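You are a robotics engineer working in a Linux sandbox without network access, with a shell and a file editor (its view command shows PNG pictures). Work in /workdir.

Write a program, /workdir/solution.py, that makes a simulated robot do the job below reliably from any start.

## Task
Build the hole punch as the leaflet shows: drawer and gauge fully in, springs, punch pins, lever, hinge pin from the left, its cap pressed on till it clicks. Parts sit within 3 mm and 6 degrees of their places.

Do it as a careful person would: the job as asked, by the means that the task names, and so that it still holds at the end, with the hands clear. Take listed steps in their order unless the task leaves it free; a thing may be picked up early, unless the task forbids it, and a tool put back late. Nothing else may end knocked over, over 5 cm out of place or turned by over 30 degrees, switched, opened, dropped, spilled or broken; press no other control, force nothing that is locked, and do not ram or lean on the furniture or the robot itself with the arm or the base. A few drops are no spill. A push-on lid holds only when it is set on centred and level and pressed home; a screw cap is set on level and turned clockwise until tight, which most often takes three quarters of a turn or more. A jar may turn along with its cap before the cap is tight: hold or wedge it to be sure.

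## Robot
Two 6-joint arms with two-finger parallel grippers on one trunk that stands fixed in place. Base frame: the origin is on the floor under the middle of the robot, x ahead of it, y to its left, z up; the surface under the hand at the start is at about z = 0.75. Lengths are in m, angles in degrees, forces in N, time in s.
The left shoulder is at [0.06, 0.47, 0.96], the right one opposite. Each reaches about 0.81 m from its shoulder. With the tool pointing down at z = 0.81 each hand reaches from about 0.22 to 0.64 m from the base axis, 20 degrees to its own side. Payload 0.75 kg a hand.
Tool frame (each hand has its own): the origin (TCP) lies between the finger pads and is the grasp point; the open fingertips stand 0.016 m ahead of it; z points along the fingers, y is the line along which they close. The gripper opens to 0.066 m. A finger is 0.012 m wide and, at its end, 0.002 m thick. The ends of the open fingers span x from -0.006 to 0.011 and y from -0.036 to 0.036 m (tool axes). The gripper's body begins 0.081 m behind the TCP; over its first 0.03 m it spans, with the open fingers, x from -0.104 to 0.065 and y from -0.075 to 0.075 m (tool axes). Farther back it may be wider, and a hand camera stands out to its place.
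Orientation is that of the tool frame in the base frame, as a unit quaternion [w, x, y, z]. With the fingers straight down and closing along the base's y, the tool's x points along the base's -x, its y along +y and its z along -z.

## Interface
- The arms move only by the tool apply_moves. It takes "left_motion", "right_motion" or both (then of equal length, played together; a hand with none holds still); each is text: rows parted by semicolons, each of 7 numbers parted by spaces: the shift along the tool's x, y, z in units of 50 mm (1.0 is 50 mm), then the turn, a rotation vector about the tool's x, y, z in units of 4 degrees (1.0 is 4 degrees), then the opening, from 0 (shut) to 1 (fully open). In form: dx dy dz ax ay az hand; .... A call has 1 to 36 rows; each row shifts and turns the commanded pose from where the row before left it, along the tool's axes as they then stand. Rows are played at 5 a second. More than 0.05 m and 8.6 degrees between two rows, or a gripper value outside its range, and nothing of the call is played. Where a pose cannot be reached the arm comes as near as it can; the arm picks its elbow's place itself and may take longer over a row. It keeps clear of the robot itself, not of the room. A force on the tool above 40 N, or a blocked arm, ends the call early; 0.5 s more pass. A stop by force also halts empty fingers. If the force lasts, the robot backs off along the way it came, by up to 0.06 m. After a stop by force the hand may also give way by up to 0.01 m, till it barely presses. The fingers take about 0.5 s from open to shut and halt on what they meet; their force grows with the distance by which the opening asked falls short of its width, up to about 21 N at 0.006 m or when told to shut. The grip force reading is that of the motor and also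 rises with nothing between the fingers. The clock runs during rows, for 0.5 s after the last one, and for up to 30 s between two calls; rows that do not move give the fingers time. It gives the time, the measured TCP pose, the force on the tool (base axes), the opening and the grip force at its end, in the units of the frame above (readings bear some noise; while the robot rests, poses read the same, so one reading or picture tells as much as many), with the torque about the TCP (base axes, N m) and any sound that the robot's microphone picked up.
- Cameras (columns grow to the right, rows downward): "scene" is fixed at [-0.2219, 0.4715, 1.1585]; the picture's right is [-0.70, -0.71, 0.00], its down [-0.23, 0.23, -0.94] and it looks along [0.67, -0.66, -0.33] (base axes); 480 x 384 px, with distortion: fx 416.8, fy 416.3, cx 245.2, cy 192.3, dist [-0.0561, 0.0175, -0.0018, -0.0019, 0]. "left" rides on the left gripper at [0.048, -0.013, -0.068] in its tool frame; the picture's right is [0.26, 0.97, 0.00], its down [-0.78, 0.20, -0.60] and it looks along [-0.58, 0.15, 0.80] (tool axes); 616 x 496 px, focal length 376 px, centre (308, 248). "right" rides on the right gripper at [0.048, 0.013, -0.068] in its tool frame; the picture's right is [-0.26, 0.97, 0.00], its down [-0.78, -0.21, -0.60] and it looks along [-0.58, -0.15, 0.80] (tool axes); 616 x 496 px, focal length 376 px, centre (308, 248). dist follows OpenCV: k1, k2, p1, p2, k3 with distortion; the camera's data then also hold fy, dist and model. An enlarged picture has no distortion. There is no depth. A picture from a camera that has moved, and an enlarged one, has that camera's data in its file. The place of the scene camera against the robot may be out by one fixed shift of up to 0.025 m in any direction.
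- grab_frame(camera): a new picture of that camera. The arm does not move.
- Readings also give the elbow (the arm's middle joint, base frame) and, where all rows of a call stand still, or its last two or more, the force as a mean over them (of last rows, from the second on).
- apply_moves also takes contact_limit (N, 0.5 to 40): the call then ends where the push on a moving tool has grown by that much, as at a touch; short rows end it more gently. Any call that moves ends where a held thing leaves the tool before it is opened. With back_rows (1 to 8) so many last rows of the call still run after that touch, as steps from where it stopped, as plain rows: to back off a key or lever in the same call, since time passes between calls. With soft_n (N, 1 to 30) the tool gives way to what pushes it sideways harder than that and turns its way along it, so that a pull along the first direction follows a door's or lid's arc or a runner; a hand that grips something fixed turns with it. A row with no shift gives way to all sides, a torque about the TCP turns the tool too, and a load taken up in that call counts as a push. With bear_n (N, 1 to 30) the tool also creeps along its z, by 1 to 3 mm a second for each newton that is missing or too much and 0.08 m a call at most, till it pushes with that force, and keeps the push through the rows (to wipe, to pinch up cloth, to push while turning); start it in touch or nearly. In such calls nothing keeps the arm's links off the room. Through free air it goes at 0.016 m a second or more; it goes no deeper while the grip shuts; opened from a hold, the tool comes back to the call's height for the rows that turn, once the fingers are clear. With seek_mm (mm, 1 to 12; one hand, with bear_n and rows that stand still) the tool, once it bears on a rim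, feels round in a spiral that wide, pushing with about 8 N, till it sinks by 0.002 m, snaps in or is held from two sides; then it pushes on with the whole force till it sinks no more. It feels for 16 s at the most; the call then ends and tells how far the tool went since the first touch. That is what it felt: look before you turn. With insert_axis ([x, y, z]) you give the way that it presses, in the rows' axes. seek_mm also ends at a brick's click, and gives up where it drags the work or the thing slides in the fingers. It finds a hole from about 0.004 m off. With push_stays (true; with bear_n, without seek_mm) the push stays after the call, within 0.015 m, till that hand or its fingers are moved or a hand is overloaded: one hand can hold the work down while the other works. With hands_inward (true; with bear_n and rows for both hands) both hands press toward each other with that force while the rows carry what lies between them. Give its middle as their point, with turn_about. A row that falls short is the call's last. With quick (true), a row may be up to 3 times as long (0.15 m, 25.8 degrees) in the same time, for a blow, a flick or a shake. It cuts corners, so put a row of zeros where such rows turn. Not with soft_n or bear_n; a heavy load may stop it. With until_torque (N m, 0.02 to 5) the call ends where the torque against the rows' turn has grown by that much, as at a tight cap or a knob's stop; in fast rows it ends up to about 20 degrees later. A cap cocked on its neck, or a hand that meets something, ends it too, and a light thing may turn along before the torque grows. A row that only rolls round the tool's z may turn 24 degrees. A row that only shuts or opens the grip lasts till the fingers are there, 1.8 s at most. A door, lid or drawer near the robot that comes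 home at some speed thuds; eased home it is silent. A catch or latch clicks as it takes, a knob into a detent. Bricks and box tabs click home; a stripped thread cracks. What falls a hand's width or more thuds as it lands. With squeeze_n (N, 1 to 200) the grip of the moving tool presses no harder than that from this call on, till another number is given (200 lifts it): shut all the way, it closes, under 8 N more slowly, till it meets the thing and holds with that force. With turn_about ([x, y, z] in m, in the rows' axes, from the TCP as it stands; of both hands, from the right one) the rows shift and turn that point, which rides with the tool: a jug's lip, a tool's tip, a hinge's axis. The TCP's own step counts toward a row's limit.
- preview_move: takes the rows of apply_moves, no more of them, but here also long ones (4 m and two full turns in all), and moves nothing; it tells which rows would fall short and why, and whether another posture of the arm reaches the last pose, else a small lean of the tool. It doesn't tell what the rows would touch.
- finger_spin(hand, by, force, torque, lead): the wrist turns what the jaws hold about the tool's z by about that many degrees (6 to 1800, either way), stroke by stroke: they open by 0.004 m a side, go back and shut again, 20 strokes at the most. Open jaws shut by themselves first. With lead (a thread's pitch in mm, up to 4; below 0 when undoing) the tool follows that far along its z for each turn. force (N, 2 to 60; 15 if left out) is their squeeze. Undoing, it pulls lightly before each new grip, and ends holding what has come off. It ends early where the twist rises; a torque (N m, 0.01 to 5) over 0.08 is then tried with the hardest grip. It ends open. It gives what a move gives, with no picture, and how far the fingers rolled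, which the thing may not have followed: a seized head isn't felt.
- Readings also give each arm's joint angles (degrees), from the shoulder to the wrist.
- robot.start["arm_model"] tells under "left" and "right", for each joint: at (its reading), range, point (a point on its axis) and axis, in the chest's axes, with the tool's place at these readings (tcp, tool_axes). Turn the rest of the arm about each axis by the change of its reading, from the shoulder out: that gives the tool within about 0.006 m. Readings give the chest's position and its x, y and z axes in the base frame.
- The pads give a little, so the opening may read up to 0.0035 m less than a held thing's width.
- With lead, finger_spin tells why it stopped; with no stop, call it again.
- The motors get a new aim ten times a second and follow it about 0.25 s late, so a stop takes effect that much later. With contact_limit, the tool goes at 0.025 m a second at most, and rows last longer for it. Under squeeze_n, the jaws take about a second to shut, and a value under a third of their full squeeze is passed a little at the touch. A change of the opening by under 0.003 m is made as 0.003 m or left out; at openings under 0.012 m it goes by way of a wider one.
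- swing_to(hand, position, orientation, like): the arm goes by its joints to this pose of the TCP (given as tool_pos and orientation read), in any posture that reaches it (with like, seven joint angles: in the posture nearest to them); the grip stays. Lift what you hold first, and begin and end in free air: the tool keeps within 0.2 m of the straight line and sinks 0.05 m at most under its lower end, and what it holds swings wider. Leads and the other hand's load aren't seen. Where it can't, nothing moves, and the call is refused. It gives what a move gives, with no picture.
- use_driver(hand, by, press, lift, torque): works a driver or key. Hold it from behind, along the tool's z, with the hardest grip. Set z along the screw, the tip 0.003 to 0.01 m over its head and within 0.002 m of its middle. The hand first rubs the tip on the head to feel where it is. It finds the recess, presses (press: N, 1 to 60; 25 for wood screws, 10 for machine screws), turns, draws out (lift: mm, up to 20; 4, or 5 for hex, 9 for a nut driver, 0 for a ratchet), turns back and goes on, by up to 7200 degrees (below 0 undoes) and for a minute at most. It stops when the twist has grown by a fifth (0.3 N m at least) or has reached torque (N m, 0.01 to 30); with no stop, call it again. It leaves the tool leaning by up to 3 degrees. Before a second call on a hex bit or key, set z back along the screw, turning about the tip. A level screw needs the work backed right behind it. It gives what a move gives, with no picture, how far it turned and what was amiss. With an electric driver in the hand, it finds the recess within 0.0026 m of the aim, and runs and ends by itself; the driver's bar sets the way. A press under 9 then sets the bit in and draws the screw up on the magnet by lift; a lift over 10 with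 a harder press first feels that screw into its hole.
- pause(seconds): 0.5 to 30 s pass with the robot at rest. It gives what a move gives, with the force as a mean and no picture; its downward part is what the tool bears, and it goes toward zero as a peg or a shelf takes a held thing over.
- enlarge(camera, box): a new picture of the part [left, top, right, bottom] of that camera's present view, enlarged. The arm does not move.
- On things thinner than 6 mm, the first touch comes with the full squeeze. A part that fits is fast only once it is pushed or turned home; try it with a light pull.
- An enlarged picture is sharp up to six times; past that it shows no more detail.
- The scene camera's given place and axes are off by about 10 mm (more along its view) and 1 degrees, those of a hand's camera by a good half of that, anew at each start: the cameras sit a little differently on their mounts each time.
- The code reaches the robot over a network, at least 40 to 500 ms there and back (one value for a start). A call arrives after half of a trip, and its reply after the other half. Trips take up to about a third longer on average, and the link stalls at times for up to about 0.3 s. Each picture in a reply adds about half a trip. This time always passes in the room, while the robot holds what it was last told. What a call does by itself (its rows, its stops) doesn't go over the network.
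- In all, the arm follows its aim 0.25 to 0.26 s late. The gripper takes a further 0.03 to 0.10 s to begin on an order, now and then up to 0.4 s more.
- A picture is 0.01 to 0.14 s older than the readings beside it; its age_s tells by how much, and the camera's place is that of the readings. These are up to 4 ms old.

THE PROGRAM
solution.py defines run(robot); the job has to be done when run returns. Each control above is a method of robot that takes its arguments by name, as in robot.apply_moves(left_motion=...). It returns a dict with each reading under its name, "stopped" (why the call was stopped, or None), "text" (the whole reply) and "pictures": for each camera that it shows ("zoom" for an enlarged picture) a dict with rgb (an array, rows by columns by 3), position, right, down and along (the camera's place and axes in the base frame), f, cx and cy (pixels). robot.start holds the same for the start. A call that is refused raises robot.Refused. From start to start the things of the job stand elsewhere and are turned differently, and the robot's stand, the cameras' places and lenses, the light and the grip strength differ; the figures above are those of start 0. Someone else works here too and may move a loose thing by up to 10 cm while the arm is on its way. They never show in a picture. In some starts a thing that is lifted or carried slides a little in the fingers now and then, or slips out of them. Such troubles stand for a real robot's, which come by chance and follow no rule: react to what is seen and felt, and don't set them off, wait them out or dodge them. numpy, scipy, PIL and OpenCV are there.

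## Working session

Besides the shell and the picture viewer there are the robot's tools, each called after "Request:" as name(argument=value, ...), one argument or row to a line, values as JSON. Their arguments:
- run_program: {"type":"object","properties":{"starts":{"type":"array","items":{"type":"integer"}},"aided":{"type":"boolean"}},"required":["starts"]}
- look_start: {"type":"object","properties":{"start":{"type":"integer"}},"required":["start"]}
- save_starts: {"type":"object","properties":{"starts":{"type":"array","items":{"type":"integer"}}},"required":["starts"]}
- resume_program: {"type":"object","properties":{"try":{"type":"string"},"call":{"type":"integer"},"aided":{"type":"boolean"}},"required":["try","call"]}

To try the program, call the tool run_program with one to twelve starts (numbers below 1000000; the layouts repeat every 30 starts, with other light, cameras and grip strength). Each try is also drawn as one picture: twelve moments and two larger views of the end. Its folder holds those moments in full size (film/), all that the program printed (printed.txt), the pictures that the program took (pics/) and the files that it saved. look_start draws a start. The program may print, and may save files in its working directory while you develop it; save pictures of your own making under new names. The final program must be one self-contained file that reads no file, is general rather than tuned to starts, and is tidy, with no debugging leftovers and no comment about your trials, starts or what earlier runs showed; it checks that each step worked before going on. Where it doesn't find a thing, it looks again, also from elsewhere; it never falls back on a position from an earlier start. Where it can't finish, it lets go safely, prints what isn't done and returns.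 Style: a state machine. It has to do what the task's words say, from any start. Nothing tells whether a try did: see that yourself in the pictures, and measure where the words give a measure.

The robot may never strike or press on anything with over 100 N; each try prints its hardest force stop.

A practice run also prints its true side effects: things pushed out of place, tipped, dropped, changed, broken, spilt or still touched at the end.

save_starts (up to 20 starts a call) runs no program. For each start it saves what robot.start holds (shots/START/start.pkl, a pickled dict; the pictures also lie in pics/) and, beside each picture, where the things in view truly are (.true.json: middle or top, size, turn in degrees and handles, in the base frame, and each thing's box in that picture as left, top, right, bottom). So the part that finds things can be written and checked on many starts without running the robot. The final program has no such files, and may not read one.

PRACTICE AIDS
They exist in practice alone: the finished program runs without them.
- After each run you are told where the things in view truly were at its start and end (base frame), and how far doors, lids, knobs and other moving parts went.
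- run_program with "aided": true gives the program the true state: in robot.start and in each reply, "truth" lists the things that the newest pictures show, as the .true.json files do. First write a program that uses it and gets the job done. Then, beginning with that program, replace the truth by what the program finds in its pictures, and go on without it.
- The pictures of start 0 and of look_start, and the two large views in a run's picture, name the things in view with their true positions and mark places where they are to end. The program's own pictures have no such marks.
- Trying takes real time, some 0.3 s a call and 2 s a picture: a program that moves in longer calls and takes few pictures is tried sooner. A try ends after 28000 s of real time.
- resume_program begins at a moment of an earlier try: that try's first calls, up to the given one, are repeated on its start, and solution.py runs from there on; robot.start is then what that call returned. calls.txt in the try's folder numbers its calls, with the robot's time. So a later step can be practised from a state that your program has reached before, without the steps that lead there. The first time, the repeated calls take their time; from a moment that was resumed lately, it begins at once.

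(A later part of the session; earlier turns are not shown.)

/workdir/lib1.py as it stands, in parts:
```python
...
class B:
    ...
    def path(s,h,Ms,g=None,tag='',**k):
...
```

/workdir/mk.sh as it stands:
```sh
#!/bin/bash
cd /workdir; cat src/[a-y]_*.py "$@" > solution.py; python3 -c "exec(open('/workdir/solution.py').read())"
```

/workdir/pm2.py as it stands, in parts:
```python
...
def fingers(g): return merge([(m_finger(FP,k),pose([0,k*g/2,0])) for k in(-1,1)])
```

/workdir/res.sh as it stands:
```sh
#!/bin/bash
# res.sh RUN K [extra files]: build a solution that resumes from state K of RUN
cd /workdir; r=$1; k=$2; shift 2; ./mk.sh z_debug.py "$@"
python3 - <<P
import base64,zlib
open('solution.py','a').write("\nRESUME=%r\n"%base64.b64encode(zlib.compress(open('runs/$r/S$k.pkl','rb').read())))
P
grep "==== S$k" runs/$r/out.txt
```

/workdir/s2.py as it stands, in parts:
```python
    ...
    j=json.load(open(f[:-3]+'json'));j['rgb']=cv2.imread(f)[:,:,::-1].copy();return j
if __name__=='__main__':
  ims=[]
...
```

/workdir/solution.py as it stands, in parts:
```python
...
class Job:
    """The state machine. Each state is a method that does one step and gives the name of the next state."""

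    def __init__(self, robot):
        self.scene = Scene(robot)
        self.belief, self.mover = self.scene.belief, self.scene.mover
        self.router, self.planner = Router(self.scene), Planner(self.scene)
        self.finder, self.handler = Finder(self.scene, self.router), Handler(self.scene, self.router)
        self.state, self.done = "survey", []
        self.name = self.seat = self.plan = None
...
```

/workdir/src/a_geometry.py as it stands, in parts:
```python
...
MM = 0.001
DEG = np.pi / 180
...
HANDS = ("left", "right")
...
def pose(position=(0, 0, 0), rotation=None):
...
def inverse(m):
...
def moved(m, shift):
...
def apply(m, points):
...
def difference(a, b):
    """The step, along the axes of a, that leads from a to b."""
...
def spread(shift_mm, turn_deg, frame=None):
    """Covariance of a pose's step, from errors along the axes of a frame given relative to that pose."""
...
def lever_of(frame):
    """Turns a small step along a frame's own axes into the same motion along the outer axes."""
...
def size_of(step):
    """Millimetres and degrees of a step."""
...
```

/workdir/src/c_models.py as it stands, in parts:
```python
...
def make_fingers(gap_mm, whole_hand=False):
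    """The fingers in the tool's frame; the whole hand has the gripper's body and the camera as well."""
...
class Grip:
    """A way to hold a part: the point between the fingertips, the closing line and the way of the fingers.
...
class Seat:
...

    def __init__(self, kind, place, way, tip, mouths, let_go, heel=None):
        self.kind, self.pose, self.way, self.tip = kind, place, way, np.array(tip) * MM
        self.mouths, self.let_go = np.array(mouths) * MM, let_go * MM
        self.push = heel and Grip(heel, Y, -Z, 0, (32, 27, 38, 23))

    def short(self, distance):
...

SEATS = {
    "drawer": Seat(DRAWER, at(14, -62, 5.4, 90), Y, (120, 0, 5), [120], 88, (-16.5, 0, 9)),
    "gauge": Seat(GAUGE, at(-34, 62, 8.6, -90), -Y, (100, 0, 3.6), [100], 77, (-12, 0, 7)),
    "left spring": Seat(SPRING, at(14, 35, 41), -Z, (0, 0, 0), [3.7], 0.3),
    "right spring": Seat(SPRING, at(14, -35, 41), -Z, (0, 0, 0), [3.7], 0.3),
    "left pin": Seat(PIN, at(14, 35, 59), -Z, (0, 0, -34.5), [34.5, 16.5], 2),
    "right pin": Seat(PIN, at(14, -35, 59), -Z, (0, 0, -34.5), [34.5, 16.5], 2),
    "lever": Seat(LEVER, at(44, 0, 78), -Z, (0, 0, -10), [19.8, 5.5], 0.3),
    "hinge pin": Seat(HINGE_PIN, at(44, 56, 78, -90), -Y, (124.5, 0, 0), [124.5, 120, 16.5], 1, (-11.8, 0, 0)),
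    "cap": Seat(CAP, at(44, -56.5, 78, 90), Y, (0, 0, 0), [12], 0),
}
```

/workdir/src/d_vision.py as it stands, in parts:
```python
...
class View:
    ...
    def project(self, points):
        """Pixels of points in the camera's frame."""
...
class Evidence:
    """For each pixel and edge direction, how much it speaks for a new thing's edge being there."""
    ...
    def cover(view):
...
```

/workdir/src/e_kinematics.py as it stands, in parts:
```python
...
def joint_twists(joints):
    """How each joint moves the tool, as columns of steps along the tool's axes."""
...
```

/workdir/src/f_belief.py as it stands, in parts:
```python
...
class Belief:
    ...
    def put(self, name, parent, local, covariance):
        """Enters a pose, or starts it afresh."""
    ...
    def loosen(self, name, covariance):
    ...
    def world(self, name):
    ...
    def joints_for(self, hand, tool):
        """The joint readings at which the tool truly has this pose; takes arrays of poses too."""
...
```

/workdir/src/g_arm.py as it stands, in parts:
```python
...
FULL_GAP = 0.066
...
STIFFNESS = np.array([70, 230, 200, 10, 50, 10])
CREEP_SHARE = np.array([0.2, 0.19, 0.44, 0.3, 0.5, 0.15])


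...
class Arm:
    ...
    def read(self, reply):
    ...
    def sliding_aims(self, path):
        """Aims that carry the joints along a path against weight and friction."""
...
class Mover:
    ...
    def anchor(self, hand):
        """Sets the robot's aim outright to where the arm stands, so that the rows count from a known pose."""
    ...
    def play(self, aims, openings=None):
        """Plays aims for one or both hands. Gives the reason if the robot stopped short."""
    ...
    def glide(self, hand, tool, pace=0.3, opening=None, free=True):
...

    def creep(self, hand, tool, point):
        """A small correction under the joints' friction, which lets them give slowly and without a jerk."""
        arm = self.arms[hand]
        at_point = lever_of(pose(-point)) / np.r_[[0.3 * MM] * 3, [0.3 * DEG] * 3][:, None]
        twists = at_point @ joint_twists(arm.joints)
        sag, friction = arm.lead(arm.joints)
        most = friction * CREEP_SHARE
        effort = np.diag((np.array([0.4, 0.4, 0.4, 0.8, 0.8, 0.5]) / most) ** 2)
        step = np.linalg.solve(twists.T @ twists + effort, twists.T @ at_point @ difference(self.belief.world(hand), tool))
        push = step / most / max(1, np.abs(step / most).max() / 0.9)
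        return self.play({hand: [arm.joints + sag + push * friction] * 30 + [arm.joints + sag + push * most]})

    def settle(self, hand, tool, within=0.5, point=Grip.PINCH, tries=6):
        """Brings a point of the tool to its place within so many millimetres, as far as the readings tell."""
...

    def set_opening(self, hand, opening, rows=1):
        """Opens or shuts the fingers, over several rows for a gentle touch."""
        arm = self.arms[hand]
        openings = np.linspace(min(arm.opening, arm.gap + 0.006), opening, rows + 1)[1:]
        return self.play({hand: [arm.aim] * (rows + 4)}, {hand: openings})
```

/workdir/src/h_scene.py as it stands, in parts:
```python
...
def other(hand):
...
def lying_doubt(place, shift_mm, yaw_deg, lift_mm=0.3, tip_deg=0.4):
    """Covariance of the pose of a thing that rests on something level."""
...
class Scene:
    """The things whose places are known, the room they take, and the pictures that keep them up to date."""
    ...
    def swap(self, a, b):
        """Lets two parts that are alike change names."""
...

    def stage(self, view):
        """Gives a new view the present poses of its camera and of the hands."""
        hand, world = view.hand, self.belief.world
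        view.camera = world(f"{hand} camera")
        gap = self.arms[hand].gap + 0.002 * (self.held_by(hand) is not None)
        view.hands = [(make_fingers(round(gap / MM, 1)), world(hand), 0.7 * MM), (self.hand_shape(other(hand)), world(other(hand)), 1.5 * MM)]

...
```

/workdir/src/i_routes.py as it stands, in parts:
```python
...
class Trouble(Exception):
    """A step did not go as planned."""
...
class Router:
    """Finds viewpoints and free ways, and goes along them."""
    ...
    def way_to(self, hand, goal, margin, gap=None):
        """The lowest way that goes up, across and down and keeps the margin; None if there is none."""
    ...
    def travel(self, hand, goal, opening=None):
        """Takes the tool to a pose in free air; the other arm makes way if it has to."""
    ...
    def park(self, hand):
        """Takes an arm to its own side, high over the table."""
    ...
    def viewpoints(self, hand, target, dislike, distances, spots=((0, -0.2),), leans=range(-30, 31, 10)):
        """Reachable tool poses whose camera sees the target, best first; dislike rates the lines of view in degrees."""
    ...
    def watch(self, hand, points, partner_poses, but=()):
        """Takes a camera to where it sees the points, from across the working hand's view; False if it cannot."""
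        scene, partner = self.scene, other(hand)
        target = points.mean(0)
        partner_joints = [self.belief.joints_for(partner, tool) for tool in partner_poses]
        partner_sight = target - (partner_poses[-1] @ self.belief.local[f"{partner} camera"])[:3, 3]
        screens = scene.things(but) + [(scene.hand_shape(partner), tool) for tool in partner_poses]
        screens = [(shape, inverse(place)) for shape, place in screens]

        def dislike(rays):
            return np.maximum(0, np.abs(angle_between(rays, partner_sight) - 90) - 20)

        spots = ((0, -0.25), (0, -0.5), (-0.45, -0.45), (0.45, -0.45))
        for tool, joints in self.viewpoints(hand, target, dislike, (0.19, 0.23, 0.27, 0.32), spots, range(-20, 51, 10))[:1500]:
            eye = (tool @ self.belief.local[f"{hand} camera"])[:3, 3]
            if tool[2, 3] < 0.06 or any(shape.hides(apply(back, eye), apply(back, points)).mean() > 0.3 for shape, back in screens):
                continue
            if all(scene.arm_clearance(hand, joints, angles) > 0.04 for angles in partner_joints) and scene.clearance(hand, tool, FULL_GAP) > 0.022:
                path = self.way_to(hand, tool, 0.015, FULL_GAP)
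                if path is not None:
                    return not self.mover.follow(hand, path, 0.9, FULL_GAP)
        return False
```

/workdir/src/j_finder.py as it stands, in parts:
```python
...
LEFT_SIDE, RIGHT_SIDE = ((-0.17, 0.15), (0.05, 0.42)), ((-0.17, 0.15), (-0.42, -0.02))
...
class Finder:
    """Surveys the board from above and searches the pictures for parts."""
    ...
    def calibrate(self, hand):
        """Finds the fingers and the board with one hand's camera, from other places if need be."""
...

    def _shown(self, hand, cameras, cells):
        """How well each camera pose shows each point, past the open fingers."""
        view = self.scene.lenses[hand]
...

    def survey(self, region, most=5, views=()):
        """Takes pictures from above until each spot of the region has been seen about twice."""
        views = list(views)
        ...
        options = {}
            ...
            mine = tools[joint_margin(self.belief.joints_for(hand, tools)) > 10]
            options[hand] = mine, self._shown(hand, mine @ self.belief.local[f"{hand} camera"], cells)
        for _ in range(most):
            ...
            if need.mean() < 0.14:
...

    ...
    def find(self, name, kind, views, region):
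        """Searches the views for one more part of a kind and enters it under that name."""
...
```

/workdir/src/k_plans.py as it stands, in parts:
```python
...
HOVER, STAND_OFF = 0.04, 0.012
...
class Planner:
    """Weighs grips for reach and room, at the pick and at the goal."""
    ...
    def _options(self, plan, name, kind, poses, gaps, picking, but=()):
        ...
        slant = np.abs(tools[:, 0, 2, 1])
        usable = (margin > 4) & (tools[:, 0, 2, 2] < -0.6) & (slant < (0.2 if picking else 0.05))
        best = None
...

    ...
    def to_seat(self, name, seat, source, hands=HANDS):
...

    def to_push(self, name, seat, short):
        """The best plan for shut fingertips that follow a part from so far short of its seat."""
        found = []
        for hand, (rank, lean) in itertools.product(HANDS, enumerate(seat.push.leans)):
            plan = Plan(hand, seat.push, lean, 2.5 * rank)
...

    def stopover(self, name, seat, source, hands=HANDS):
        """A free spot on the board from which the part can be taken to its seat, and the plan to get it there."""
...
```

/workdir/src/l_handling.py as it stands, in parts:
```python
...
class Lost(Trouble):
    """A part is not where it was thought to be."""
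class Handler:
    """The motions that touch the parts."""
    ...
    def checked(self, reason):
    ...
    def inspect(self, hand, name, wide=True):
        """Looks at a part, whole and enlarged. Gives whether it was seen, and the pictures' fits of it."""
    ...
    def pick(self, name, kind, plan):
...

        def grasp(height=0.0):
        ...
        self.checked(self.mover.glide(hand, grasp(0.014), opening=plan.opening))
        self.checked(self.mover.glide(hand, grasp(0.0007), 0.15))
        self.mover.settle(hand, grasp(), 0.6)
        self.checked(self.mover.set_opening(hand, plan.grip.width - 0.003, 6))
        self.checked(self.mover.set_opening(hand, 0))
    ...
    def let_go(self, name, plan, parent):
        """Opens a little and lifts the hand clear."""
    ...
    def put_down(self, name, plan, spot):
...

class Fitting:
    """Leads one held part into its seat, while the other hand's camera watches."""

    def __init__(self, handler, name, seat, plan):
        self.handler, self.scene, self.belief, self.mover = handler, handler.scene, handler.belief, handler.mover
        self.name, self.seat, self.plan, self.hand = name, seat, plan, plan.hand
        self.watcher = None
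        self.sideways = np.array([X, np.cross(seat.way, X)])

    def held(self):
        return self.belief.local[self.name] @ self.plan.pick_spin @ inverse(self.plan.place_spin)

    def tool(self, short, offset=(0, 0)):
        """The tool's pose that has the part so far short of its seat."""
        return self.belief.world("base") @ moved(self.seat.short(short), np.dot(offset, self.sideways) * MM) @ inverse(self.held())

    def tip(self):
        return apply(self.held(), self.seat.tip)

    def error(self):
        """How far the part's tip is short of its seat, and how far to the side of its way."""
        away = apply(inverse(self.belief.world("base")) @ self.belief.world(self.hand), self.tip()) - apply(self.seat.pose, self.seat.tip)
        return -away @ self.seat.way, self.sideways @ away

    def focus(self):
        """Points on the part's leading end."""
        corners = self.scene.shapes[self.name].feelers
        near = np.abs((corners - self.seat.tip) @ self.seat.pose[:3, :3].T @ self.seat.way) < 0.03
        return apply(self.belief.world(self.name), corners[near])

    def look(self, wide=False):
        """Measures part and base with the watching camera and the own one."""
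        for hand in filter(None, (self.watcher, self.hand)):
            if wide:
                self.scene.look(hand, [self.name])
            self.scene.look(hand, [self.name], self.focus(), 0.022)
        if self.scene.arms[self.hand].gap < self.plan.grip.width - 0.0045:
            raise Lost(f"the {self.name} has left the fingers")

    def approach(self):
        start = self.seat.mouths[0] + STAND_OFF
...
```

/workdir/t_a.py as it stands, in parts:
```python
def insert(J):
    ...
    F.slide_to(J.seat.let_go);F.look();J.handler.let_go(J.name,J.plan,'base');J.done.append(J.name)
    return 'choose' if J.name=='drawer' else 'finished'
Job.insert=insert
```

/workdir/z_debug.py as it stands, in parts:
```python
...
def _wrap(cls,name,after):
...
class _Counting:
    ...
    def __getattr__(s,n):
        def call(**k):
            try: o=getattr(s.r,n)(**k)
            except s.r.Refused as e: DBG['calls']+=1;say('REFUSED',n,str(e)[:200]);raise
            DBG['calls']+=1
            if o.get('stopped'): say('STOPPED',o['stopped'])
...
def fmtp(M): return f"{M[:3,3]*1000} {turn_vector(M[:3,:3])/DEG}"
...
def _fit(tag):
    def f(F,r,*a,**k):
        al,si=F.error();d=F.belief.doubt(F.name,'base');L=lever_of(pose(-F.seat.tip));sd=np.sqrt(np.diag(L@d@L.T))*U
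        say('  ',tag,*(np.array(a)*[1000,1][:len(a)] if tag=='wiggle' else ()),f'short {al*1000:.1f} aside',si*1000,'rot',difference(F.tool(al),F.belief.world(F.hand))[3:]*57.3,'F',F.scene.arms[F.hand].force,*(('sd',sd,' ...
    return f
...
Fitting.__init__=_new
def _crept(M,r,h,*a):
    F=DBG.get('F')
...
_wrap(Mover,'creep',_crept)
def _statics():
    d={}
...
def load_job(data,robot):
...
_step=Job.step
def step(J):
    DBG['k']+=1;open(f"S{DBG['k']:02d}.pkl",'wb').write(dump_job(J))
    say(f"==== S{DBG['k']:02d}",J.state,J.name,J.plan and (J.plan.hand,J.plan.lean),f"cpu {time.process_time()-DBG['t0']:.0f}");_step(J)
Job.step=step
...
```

View /workdir/pics/a.png

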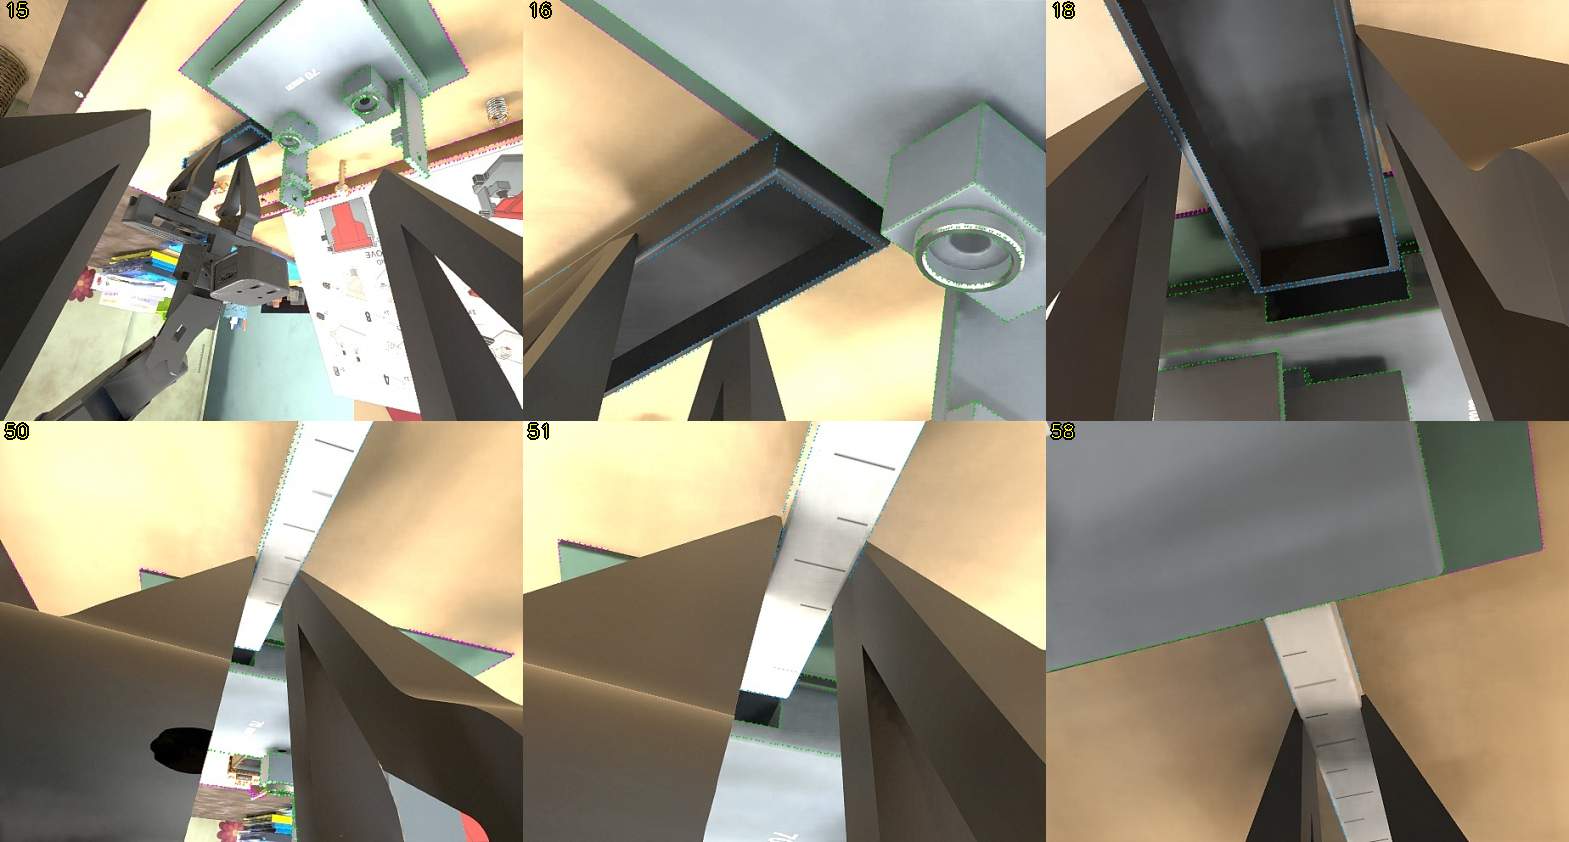

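```bash
cd /workdir; python3 - <<'E'
import os,re,numpy as np
r='runs/019_start0';C=[l.split() for l in open(r+'/calls.txt') if l[0].isdigit()];T={int(c[0]):float(c[1]) for c in C};K={int(c[0]):c[3] for c in C}
P=[(int(m[1]),os.path.getmtime(f'{r}/L{int(m[2]):03d}.jpg')) for m in (re.match(r'\[(\d+)\] L(\d+)',l) for l in open(r+'/out.txt')) if m]
A=[];b=[]
for (c0,t0),(c1,t1) in zip(P,P[1:]):
    ks=[K[c] for c in range(c0+1,c1+1)];A.append([ks.count('grab_frame'),ks.count('enlarge'),ks.count('apply_moves'),T[c1]-T[c0]]);b.append(t1-t0)
print(np.linalg.lstsq(np.array(A[10:]),np.array(b[10:]),rcond=None)[0],np.sum(A,0),sum(b));print(np.round(b,1))
for r in ('016_start11','016_start18','016_start2','016_start6','016_start8'):
    f=[os.path.getmtime(f'runs/{r}/'+x) for x in os.listdir('runs/'+r)];print(r,min(f)%10000,max(f)%10000)
E
```

```text
[ 1.5968259   1.9794105  -2.03015348  1.51874489] [ 20.   62.   97.  498.7] 686.0799403190613
[ 4.1  6.2  5.5  3.5 42.9  4.   5.5  4.7 36.6  0.7  2.6 45.2  6.8 24.1
  1.4  1.5  1.4 21.3  1.3 12.   1.2 13.8  1.5 23.9  1.4 17.7  1.7  8.
  1.3 14.7  1.8 24.3  1.2 16.5  1.8 17.5  1.3 14.4  1.3  9.4  1.9 12.7
  0.9  2.8 26.5  5.8  6.2  1.2  1.1  1.1 15.1  1.1  9.7  1.1 15.3  1.1
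 16.6  1.1 15.4  1.4 21.   1.1 25.1  1.3 12.3  1.1  7.1  1.1 15.6  1.4
 19.6  1.1  4.   1.1 16.5  1.6  9.2  1.7]
016_start11 0.0 4346.291568994522
016_start18 0.0 4334.071568489075
016_start2 0.0 4342.091568946838
016_start6 0.0 4334.55556845665
016_start8 0.0 4356.435569524765
```

```bash
cd /workdir; python3 - <<'E'
def sub(f,a,b):
    s=open(f).read(); assert s.count(a)==1,(f,a,s.count(a)); open(f,'w').write(s.replace(a,b))
def cut(f,a,b,new=''):
    s=open(f).read(); i=s.index(a); j=s.index(b,i) if b else len(s); open(f,'w').write(s[:i]+new+s[j:])
g='src/g_arm.py'
cut(g,'    def creep(','    def set_opening(','''    def settle(self, hand, tool, within, point=Grip.PINCH, pace=0.15):
        """Brings a point of the tool to its place within so many millimetres, as far as the readings tell."""
        for _ in range(3):
            shift, angle = size_of(difference(self.belief.world(hand) @ pose(point), tool @ pose(point)))
            reason = (shift > within or angle > within) and self.glide(hand, tool, pace)
            if reason:
                return reason
        return None

''')
sub(g,'CREEP_SHARE = np.array([0.2, 0.19, 0.44, 0.3, 0.5, 0.15])\n','')
r='src/i_routes.py'
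sub(r,'''        for tool, joints in self.viewpoints(hand, target, dislike, (0.19, 0.23, 0.27, 0.32), spots, range(-20, 51, 10))[:1500]:
            eye = (tool @ self.belief.local[f"{hand} camera"])[:3, 3]
''','''        options = self.viewpoints(hand, target, dislike, (0.19, 0.23, 0.27, 0.32), spots, range(-20, 51, 10))[:1500]
        here, camera = self.belief.world(hand), self.belief.world(f"{hand} camera")
        if scene.shows(hand, camera[None], points).min() > 0.8 and dislike(target - camera[:3, 3]) < 20:
            options.insert(0, (here, scene.arms[hand].joints))
        for tool, joints in options:
            eye = (tool @ self.belief.local[f"{hand} camera"])[:3, 3]
''')
sub(r,'''                path = self.way_to(hand, tool, 0.015, FULL_GAP)
                if path is not None:''','''                if tool is here and scene.arms[hand].opening == FULL_GAP:
                    return True
                path = self.way_to(hand, tool, 0.015, FULL_GAP)
                if path is not None:''')
j='src/j_finder.py'
cut(j,'    def _shown(','    def survey(')
s=open(j).read();open(j,'w').write(s.replace('self._shown(','self.scene.shows('))
h='src/h_scene.py'
sub(h,'''    def stage(self, view):''','''    def shows(self, hand, cameras, points):
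        """How well each camera pose shows each point, past the open fingers."""
        view = self.lenses[hand]
        view.camera, view.hands = self.belief.local[f"{hand} camera"], [(make_fingers(66), np.eye(4), 0)]
        free = cv2.erode(1 - Evidence.cover(view), np.ones((41, 41), np.uint8), borderValue=0)
        local = np.einsum("kni,kij->knj", points - cameras[:, None, :3, 3], cameras[:, :3, :3])
        column, row = np.moveaxis(np.clip(view.project(local), 0, view.size - 1).astype(int), -1, 0)
        return free[row, column] * np.clip((0.5 - np.linalg.norm(local, axis=2)) / 0.2, 0, 1)

    def stage(self, view):''')
c='src/c_models.py'
sub(c,'''    def __init__(self, kind, place, way, tip, mouths, let_go, heel=None):''','''    def __init__(self, kind, place, way, tip, mouths, let_go, push=None):''')
sub(c,'''        self.kind, self.pose, self.way, self.tip = kind, place, way, np.array(tip) * MM
        self.mouths, self.let_go = np.array(mouths) * MM, let_go * MM
        self.push = heel and Grip(heel, Y, -Z, 0, (32, 27, 38, 23))
''','''        self.kind, self.pose, self.way, self.tip = kind, place, way, np.array(tip) * MM
        self.mouths, self.let_go, self.push = np.array(mouths) * MM, let_go * MM, push
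''')
sub(c,'88, (-16.5, 0, 9)),','88, Grip((-16.5, 0, 9), Y, -Z, 0, LOW_PUSH)),')
sub(c,'77, (-12, 0, 7)),','77, Grip((-12, 0, 7), Y, -Z, 0, LOW_PUSH)),')
sub(c,'1, (-11.8, 0, 0)),','1, Grip((-11.8, 0, 0), Y, -Z, 0, FLAT_PUSH)),')
sub(c,'[12], 0),','[12], 0, Grip((-14.3, 0, 0), Y, -Z, 0, FLAT_PUSH)),')
sub(c,'SEATS = {','LOW_PUSH, FLAT_PUSH = (32, 27, 38, 23), (70, 60, 50, 40, 30)\nSEATS = {')
k='src/k_plans.py'
sub(k,'(tools[:, 0, 2, 2] < -0.6)','(tools[:, 0, 2, 2] < (-0.6 if plan.grip.width else -0.3))')
sub(k,'''    def to_push(self, name, seat, short):''','''    def to_push(self, name, seat, short, hands=HANDS):''')
sub(k,'itertools.product(HANDS, enumerate(seat.push.leans))','itertools.product(hands, enumerate(seat.push.leans))')

l='src/l_handling.py'
sub(l,'''        self.mover.settle(hand, grasp(), 0.6)
''','''        self.checked(self.mover.settle(hand, grasp(), 1.5))
''')
sub(l,'''self.checked(self.mover.glide(hand, grasp(0.0007), 0.15))''','''self.checked(self.mover.glide(hand, grasp(), 0.15))''')
cut(l,'class Fitting:',None,'''class Fitting:
    """Leads one part into its seat, held or pushed, while the other hand's camera watches."""

    def __init__(self, handler, name, seat, plan):
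        self.handler, self.scene, self.belief, self.mover = handler, handler.scene, handler.belief, handler.mover
        self.name, self.seat, self.plan, self.hand = name, seat, plan, plan.hand
        self.watcher = None
        self.sideways = np.array([X, np.cross(seat.way, X)])

    def held(self):
        """The part's pose in the tool's frame."""
        if not self.plan.grip.width:
            return inverse(self.plan.place_spin @ self.plan.hold)
        return self.belief.local[self.name] @ self.plan.pick_spin @ inverse(self.plan.place_spin)

    def tool(self, short, offset=(0, 0)):
        """The tool's pose that has the part so far short of its seat."""
        return self.belief.world("base") @ moved(self.seat.short(short), np.dot(offset, self.sideways) * MM) @ inverse(self.held())

    def point(self):
        """The point of the part that has to be in line: its tip, or where the fingertips push it."""
        return self.seat.tip if self.plan.grip.width else self.plan.grip.point

    def error(self):
        """How far the tool has the part short of its seat, and how far to the side of its way."""
        part = inverse(self.belief.world("base")) @ self.belief.world(self.hand) @ self.held()
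        away = apply(part, self.point()) - apply(self.seat.pose, self.point())
        return -away @ self.seat.way, self.sideways @ away

    def focus(self):
        """Points on the part near the mouth that it is passing."""
        points = self.scene.shapes[self.name].feelers
        near = np.abs((points - self.point()) @ self.seat.pose[:3, :3].T @ self.seat.way) < 0.03
        return apply(self.belief.world(self.name), points[near])

    def look(self, wide=False):
        """Measures part and base with the watching camera and the own one."""
        for hand in filter(None, (self.watcher, self.hand)):
            if wide:
                self.scene.look(hand, [self.name])
            self.scene.look(hand, [self.name], self.focus(), 0.022)
        if self.scene.arms[self.hand].gap < self.plan.grip.width - 0.0045:
            raise Lost(f"the {self.name} has left the fingers")

    def post_watcher(self, shorts, seen_at):
        points = np.array([apply(self.belief.world("base") @ self.seat.short(short), self.point()) for short in seen_at])
        posted = self.handler.router.watch(other(self.hand), points, [self.tool(short) for short in shorts], [self.name])
        self.watcher = other(self.hand) if posted else None
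        if posted:
            self.scene.look(self.watcher)

    def approach(self):
        start = self.seat.mouths[0] + STAND_OFF
        self.post_watcher((start, self.seat.let_go), start + np.linspace(-0.006, 0.006, 7))
        self.handler.router.travel(self.hand, self.tool(start))
        self.belief.loosen(self.name, spread([0.3, 0.1, 0.3], [0.2, 1, 0.2], inverse(self.belief.local[self.name]) @ pose(Grip.PINCH)))
        self.look(wide=True)

    def slide_to(self, short, pace=0.1):
        self.handler.checked(self.mover.glide(self.hand, self.tool(short), pace, free=False))
        self.belief.loosen("base", lying_doubt(self.belief.world("base"), 0.7, 0.5, 0.01, 0.01))

    def line_up(self, short):
        for _ in range(3):
            self.slide_to(short)
            self.look()
            along, aside = self.error()
            if np.linalg.norm(aside) < 1.8 * MM and abs(along - short) < 2.5 * MM:
                break

    def wiggle(self, short, radius, turns=3, rows=30):
        """Goes on to so far short of the seat while the tip circles, so that it slides over a rim into the hole."""
        time = np.arange(1, rows + 1) / rows
        ring = radius * np.minimum(1, np.minimum(time * 1.6, (1 - time) * 6))
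        offsets = ring[:, None] * np.c_[np.cos(2 * np.pi * turns * time), np.sin(2 * np.pi * turns * time)]
        shorts = short + (self.error()[0] - short) * np.maximum(0, 1 - time * 2.5)
        path = self.belief.joints_for(self.hand, np.array([self.tool(*step) for step in zip(shorts, offsets)]))
        self.handler.checked(self.mover.play({self.hand: self.scene.arms[self.hand].sliding_aims(path)[0]}))
        self.belief.loosen("base", lying_doubt(self.belief.world("base"), 0.5, 0.4, 0.01, 0.01))

    def pass_mouth(self, mouth):
        goal = max(mouth - 0.0045, self.seat.let_go)
        for attempt, radius in enumerate((0.8, 1.3, 1.8, 2.4)):
            if attempt or self.error()[0] > mouth + 0.005:
                self.line_up(mouth + 0.003)
            self.wiggle(goal, radius)
            self.look()
            if self.error()[0] < (mouth + goal) / 2:
                return
        raise Trouble(f"the {self.name} does not go in")

    def lead_in(self):
        self.approach()
        for mouth in self.seat.mouths:
            self.pass_mouth(mouth)
        for _ in range(3):
            if self.error()[0] > self.seat.let_go + 0.0012:
                self.slide_to(self.seat.let_go)
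                self.look()

    def shortfall(self):
        """How far the part itself is short of its seat."""
        return (apply(self.seat.pose, self.point()) - apply(self.belief.local[self.name], self.point())) @ self.seat.way

    def come_behind(self):
        """Brings the shut fingertips close behind the part."""
        start = self.shortfall() + STAND_OFF
        self.handler.router.travel(self.hand, self.tool(start), 0.0)
        self.scene.look(self.hand)
        self.handler.checked(self.mover.settle(self.hand, self.tool(start - 0.006), 1.5, Grip.NAIL))

    def push_home(self):
        """Pushes the part on with the fingertips until it is seen to be home."""
        self.post_watcher((self.shortfall() + STAND_OFF, 0), np.linspace(0, 0.008, 5))
        self.come_behind()
        for beyond in (0.002, 0.005, 0.009):
            self.slide_to(-beyond, 0.15)
            guess = self.seat.short(np.clip(self.error()[0], 0, max(0, self.shortfall())))
            self.belief.put(self.name, "base", guess, spread(0.3 + 1.7 * np.abs(self.seat.way), 0.3, pose(rotation=guess[:3, :3].T)))
            self.look(wide=True)
            if self.shortfall() < 0.0008:
                break
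        self.slide_to(self.error()[0] + STAND_OFF, 0.3)


''')
E
cat > src/m_job.py <<'E'
# ---------------------------------------------------------------- the job

TWINS = {"left spring": "right spring", "left pin": "right pin"}
SURVEYS = {"right": (RIGHT_SIDE, ("hinge pin", "cap", "drawer", "right pin", "left pin")),
           "left": (LEFT_SIDE, ("lever", "gauge", "right spring", "left spring"))}


class Job:
    """The state machine. Each state is a method that does one step and gives the name of the next state."""

    def __init__(self, robot):
        self.scene = Scene(robot)
        self.belief, self.mover = self.scene.belief, self.scene.mover
        self.router, self.planner = Router(self.scene), Planner(self.scene)
        self.finder, self.handler = Finder(self.scene, self.router), Handler(self.scene, self.router)
        self.state, self.done = "survey", []
        self.name = self.seat = self.plan = None

    def run(self):
        while self.state != "finished":
            self.step()

    def step(self):
        self.state = getattr(self, self.state)()

    def survey(self):
        for hand in HANDS:
            self.mover.anchor(hand)
        for hand in HANDS:
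            self.router.park(hand)
        for hand, (region, names) in SURVEYS.items():
            self.finder.calibrate(hand)
            views = self.finder.survey(region)
            for name in names:
                self.finder.find(name, SEATS[name].kind, views, region)
            self.router.park(hand)
        return "choose"

    def choose(self):
        """Takes up the next step of the leaflet and decides how to get its part."""
        self.name = next((name for name in SEATS if name not in self.done), None)
        if self.name is None:
            return "finished"
        self.seat = SEATS[self.name]
        if self.name not in self.scene.shapes:
            return "locate"
        twin = TWINS.get(self.name)
        if twin in self.scene.shapes and twin not in self.done and self.belief.world(twin)[1, 3] > self.belief.world(self.name)[1, 3]:
            self.scene.swap(self.name, twin)
        self.plan = next(iter(self.planner.to_seat(self.name, self.seat, self.belief.world(self.name))), None)
        return "pick" if self.plan else "relay"

    def relay(self):
        """Lays the part down where, and how, a hand can take it to its seat."""
        found = self.planner.stopover(self.name, self.seat, self.belief.world(self.name))
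        if found is None:
            raise Trouble(f"there is no way to take the {self.name}")
        spot, self.plan = found
        self.handler.pick(self.name, self.seat.kind, self.plan)
        self.handler.put_down(self.name, self.plan, spot)
        return "choose"

    def pick(self):
        self.handler.pick(self.name, self.seat.kind, self.plan)
        return "insert"

    def insert(self):
        fitting = Fitting(self.handler, self.name, self.seat, self.plan)
        fitting.lead_in()
        self.handler.let_go(self.name, self.plan, "base")
        return "check"

    def check(self):
        """Looks at the part on the base and tells what is still to do with it."""
        for hand in HANDS:
            self.handler.inspect(hand, self.name)
        error = difference(self.seat.pose, self.belief.local[self.name])
        short = -(self.seat.pose[:3, :3] @ error[:3]) @ self.seat.way
        if self.seat.push and short > 0.0012:
            return "push"
        self.done.append(self.name)
        return "choose"

    def push(self):
        short = (self.seat.pose[:3, 3] - self.belief.local[self.name][:3, 3]) @ self.seat.way
        self.plan = self.planner.to_push(self.name, self.seat, short)
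        if self.plan is None:
            raise Trouble(f"there is no way to push the {self.name}")
        Fitting(self.handler, self.name, self.seat, self.plan).push_home()
        self.done.append(self.name)
        return "choose"
E
python3 - <<'E'
s=open('/workdir/z_debug.py').read()
i=s.index('def _crept');j=s.index('def _statics')
s=s[:i]+'''_wrap(Job,'check',lambda J,r:say('check',J.name,r,fmtp(inverse(J.seat.pose)@J.belief.local[J.name]),'base',fmtp(J.belief.world('base'))))
_wrap(Fitting,'push_home',lambda F,r:say('pushed',F.name,F.hand,F.plan.lean,fmtp(inverse(F.seat.pose)@F.belief.local[F.name]),'base',fmtp(F.belief.world('base'))))
'''+s[j:]
s=s.replace("""*(np.array(a)*[1000,1][:len(a)] if tag=='wiggle' else ())""","""*((np.array(a)*[1000,1][:len(a)]).round(1) if tag!='look' else ())""")
s=s.replace("f\"cpu {time.process_time()-DBG['t0']:.0f}\");_step(J)","f\"cpu {time.process_time()-DBG['t0']:.0f} t {DBG.get('t')}\");_step(J)").replace("            DBG['calls']+=1\n            if o.get","            DBG['calls']+=1;DBG['t']=o.get('time_s',DBG.get('t'))\n            if o.get")
open('/workdir/z_debug.py','w').write(s)
E
cat > p1.py <<'E'
exec(open('/workdir/dev.py').read());exec(open('/workdir/z_debug.py').read())
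def say(*a): pass
class R0:
    Refused=Exception
def job_of(run,k): return load_job(open(f'/workdir/runs/{run}/S{k:02d}.pkl','rb').read(),R0())
if __name__=='__main__':
    J=job_of('019_start0',2);B=J.belief;P=J.planner;S=J.scene
    for n,seat in SEATS.items():
        t=time.time();pl=P.to_seat(n,seat,B.world(n));print(n,[(p.hand,p.lean,round(float(p.cost))) for p in pl[:4]],round(time.time()-t,1))
        if not pl:
            r=P.stopover(n,seat,B.world(n));print('  stop',r and (fmtp(r[0]),r[1].hand,r[1].lean),round(time.time()-t,1))
        B.put(n,'base',seat.pose,spread(1,1))
        if seat.push:
            p=P.to_push(n,seat,seat.let_go);print('  push',p and (p.hand,p.lean,p.cost))
            for lean in (30,50,70):
              if n in('cap','hinge pin'):
                T=B.world('base')@seat.pose@seat.push.tool(lean);q=B.joints_for(p.hand,T);Jt=(lever_of(pose(-Grip.NAIL))@joint_twists(q))[:3];Jw=T[:3,:3]@Jt
                print('    ',lean,q/DEG,'lead deg@25N',Jw.T@seat.way*25/STIFFNESS/DEG,'C mm/N',Jw@(Jw.T@seat.way/STIFFNESS)*1000)
E
python3 p1.py
```

```text
drawer [('right', 12, 19), ('right', 20, 20)] 0.0
  push ('right', 32, np.float64(4.298980180004501))
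gauge [('left', 20, 14), ('left', 12, 18), ('left', 28, 20), ('left', 36, 27)] 0.0
  push ('left', 32, np.float64(5.547953604645356))
left spring [('left', 20, 11), ('left', 28, 15), ('left', 12, 17), ('left', 36, 21)] 0.3
right spring [('left', 20, 15), ('left', 28, 15), ('left', 36, 21)] 0.2
left pin [('right', 20, 8), ('right', 28, 12), ('right', 12, 13), ('right', 36, 18)] 0.4
right pin [('right', 20, 9), ('right', 28, 12), ('right', 12, 14), ('right', 36, 18)] 0.5
lever [('left', 20, 8), ('left', 28, 11), ('left', 36, 16)] 0.0
hinge pin [] 0.0
  stop ('[-84.99 124.03   6.14] [-0.9   1.56 60.  ]', 'right', 20) 4.5
  push ('left', 70, np.float64(5.950161810233022))
     30 [-42.09  36.96  79.93 -34.41  45.8   66.12] lead deg@25N [ -7.15  -0.65  -1.69 -17.49  -2.17  -0.  ] C mm/N [-2.48 -3.67  1.45]
     50 [-36.87  35.95  92.84 -75.32  39.49 106.96] lead deg@25N [ -7.14  -0.59  -1.57 -12.03   1.15  -0.  ] C mm/N [-1.85 -2.76  1.38]
     70 [ -33.     41.56   98.42 -107.64   52.96  139.86] lead deg@25N [-7.12 -0.55 -1.36 -5.4   1.59 -0.  ] C mm/N [-1.73 -2.15  1.  ]
cap [('right', 20, 11), ('right', 28, 15), ('right', 12, 17), ('right', 36, 21)] 0.0
  push ('right', 70, np.float64(10.188085887197861))
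     30 [ 33.04  27.14  97.62  38.45  45.38 -80.73] lead deg@25N [ 7.28 -0.45 -1.45 18.76 -0.85 -0.  ] C mm/N [-1.67  3.77  1.39]
     50 [  26.36   28.92  106.5    74.82   47.22 -118.38] lead deg@25N [ 7.37 -0.41 -1.18 12.75  1.88 -0.  ] C mm/N [-1.12  2.89  1.32]
     70 [  21.53   36.68  109.77   98.17   63.15 -143.9 ] lead deg@25N [ 7.42 -0.37 -0.92  5.47  1.69 -0.  ] C mm/N [-1.18  2.19  0.78]
```

```bash
cd /workdir; ./res.sh 019_start0 04
```

```text
[57] ==== S04 insert drawer ('right', 12) cpu 34
```

Request:
resume_program(
  try="019_start0",
  call=57,
)

```text
start 0: the program ran to its end; ended at 524 s after 177 calls; force stops 0; side effects: punch spring is still touched; picture: runs/020_start0/film.png
truly, at the start (base frame, m): chip drawer middle [0.339, -0.333, 0.771], turned 48.0 degrees; paper gauge middle [0.293, 0.213, 0.773], turned -90.0 degrees; return spring middle [0.492, 0.041, 0.771], turned 38.0 degrees; punch pin middle [0.492, -0.103, 0.783], turned -168.0 degrees; return spring middle [0.48, 0.125, 0.771], turned -90.0 degrees; punch pin middle [0.508, -0.177, 0.783], turned -115.0 degrees; punch lever middle [0.429, 0.225, 0.779], turned -90.0 degrees; hinge pin middle [0.434, -0.316, 0.774], turned 0.0 degrees; pin cap middle [0.49, -0.328, 0.774], turned -157.0 degrees; punch base middle [0.375, -0.05, 0.806], turned -90.0 degrees; punch parts board middle [0.395, -0.05, 0.765], turned -90.0 degrees; punch leaflet middle [0.663, -0.062, 0.883], turned -88.0 degrees; index card middle [0.66, 0.32, 0.751], turned -87.0 degrees
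truly, at the end (base frame, m): chip drawer middle [0.389, -0.062, 0.775], turned -90.0 degrees; paper gauge middle [0.341, -0.031, 0.782], turned -90.0 degrees; return spring middle [0.39, -0.086, 0.817], turned 38.0 degrees; punch pin middle [0.492, -0.103, 0.783], turned -168.0 degrees; return spring middle [0.388, -0.015, 0.812], turned -88.0 degrees; punch pin middle [0.508, -0.177, 0.783], turned -115.0 degrees; punch lever middle [0.429, 0.225, 0.779], turned -90.0 degrees; hinge pin middle [0.434, -0.316, 0.774], turned 0.0 degrees; pin cap middle [0.49, -0.328, 0.774], turned -157.0 degrees; punch base middle [0.375, -0.049, 0.806], turned -90.0 degrees; punch parts board middle [0.395, -0.05, 0.765], turned -90.0 degrees; punch leaflet middle [0.663, -0.062, 0.883], turned -88.0 degrees
nsert
    fitting.lead_in()
    ~~~~~~~~~~~~~~~^^
  File "solution.py", line 1754, in lead_in
    self.pass_mouth(mouth)
    ~~~~~~~~~~~~~~~^^^^^^^
  File "solution.py", line 1749, in pass_mouth
    raise Trouble(f"the {self.name} does not go in")
<run_path>.Trouble: the right spring does not go in
```

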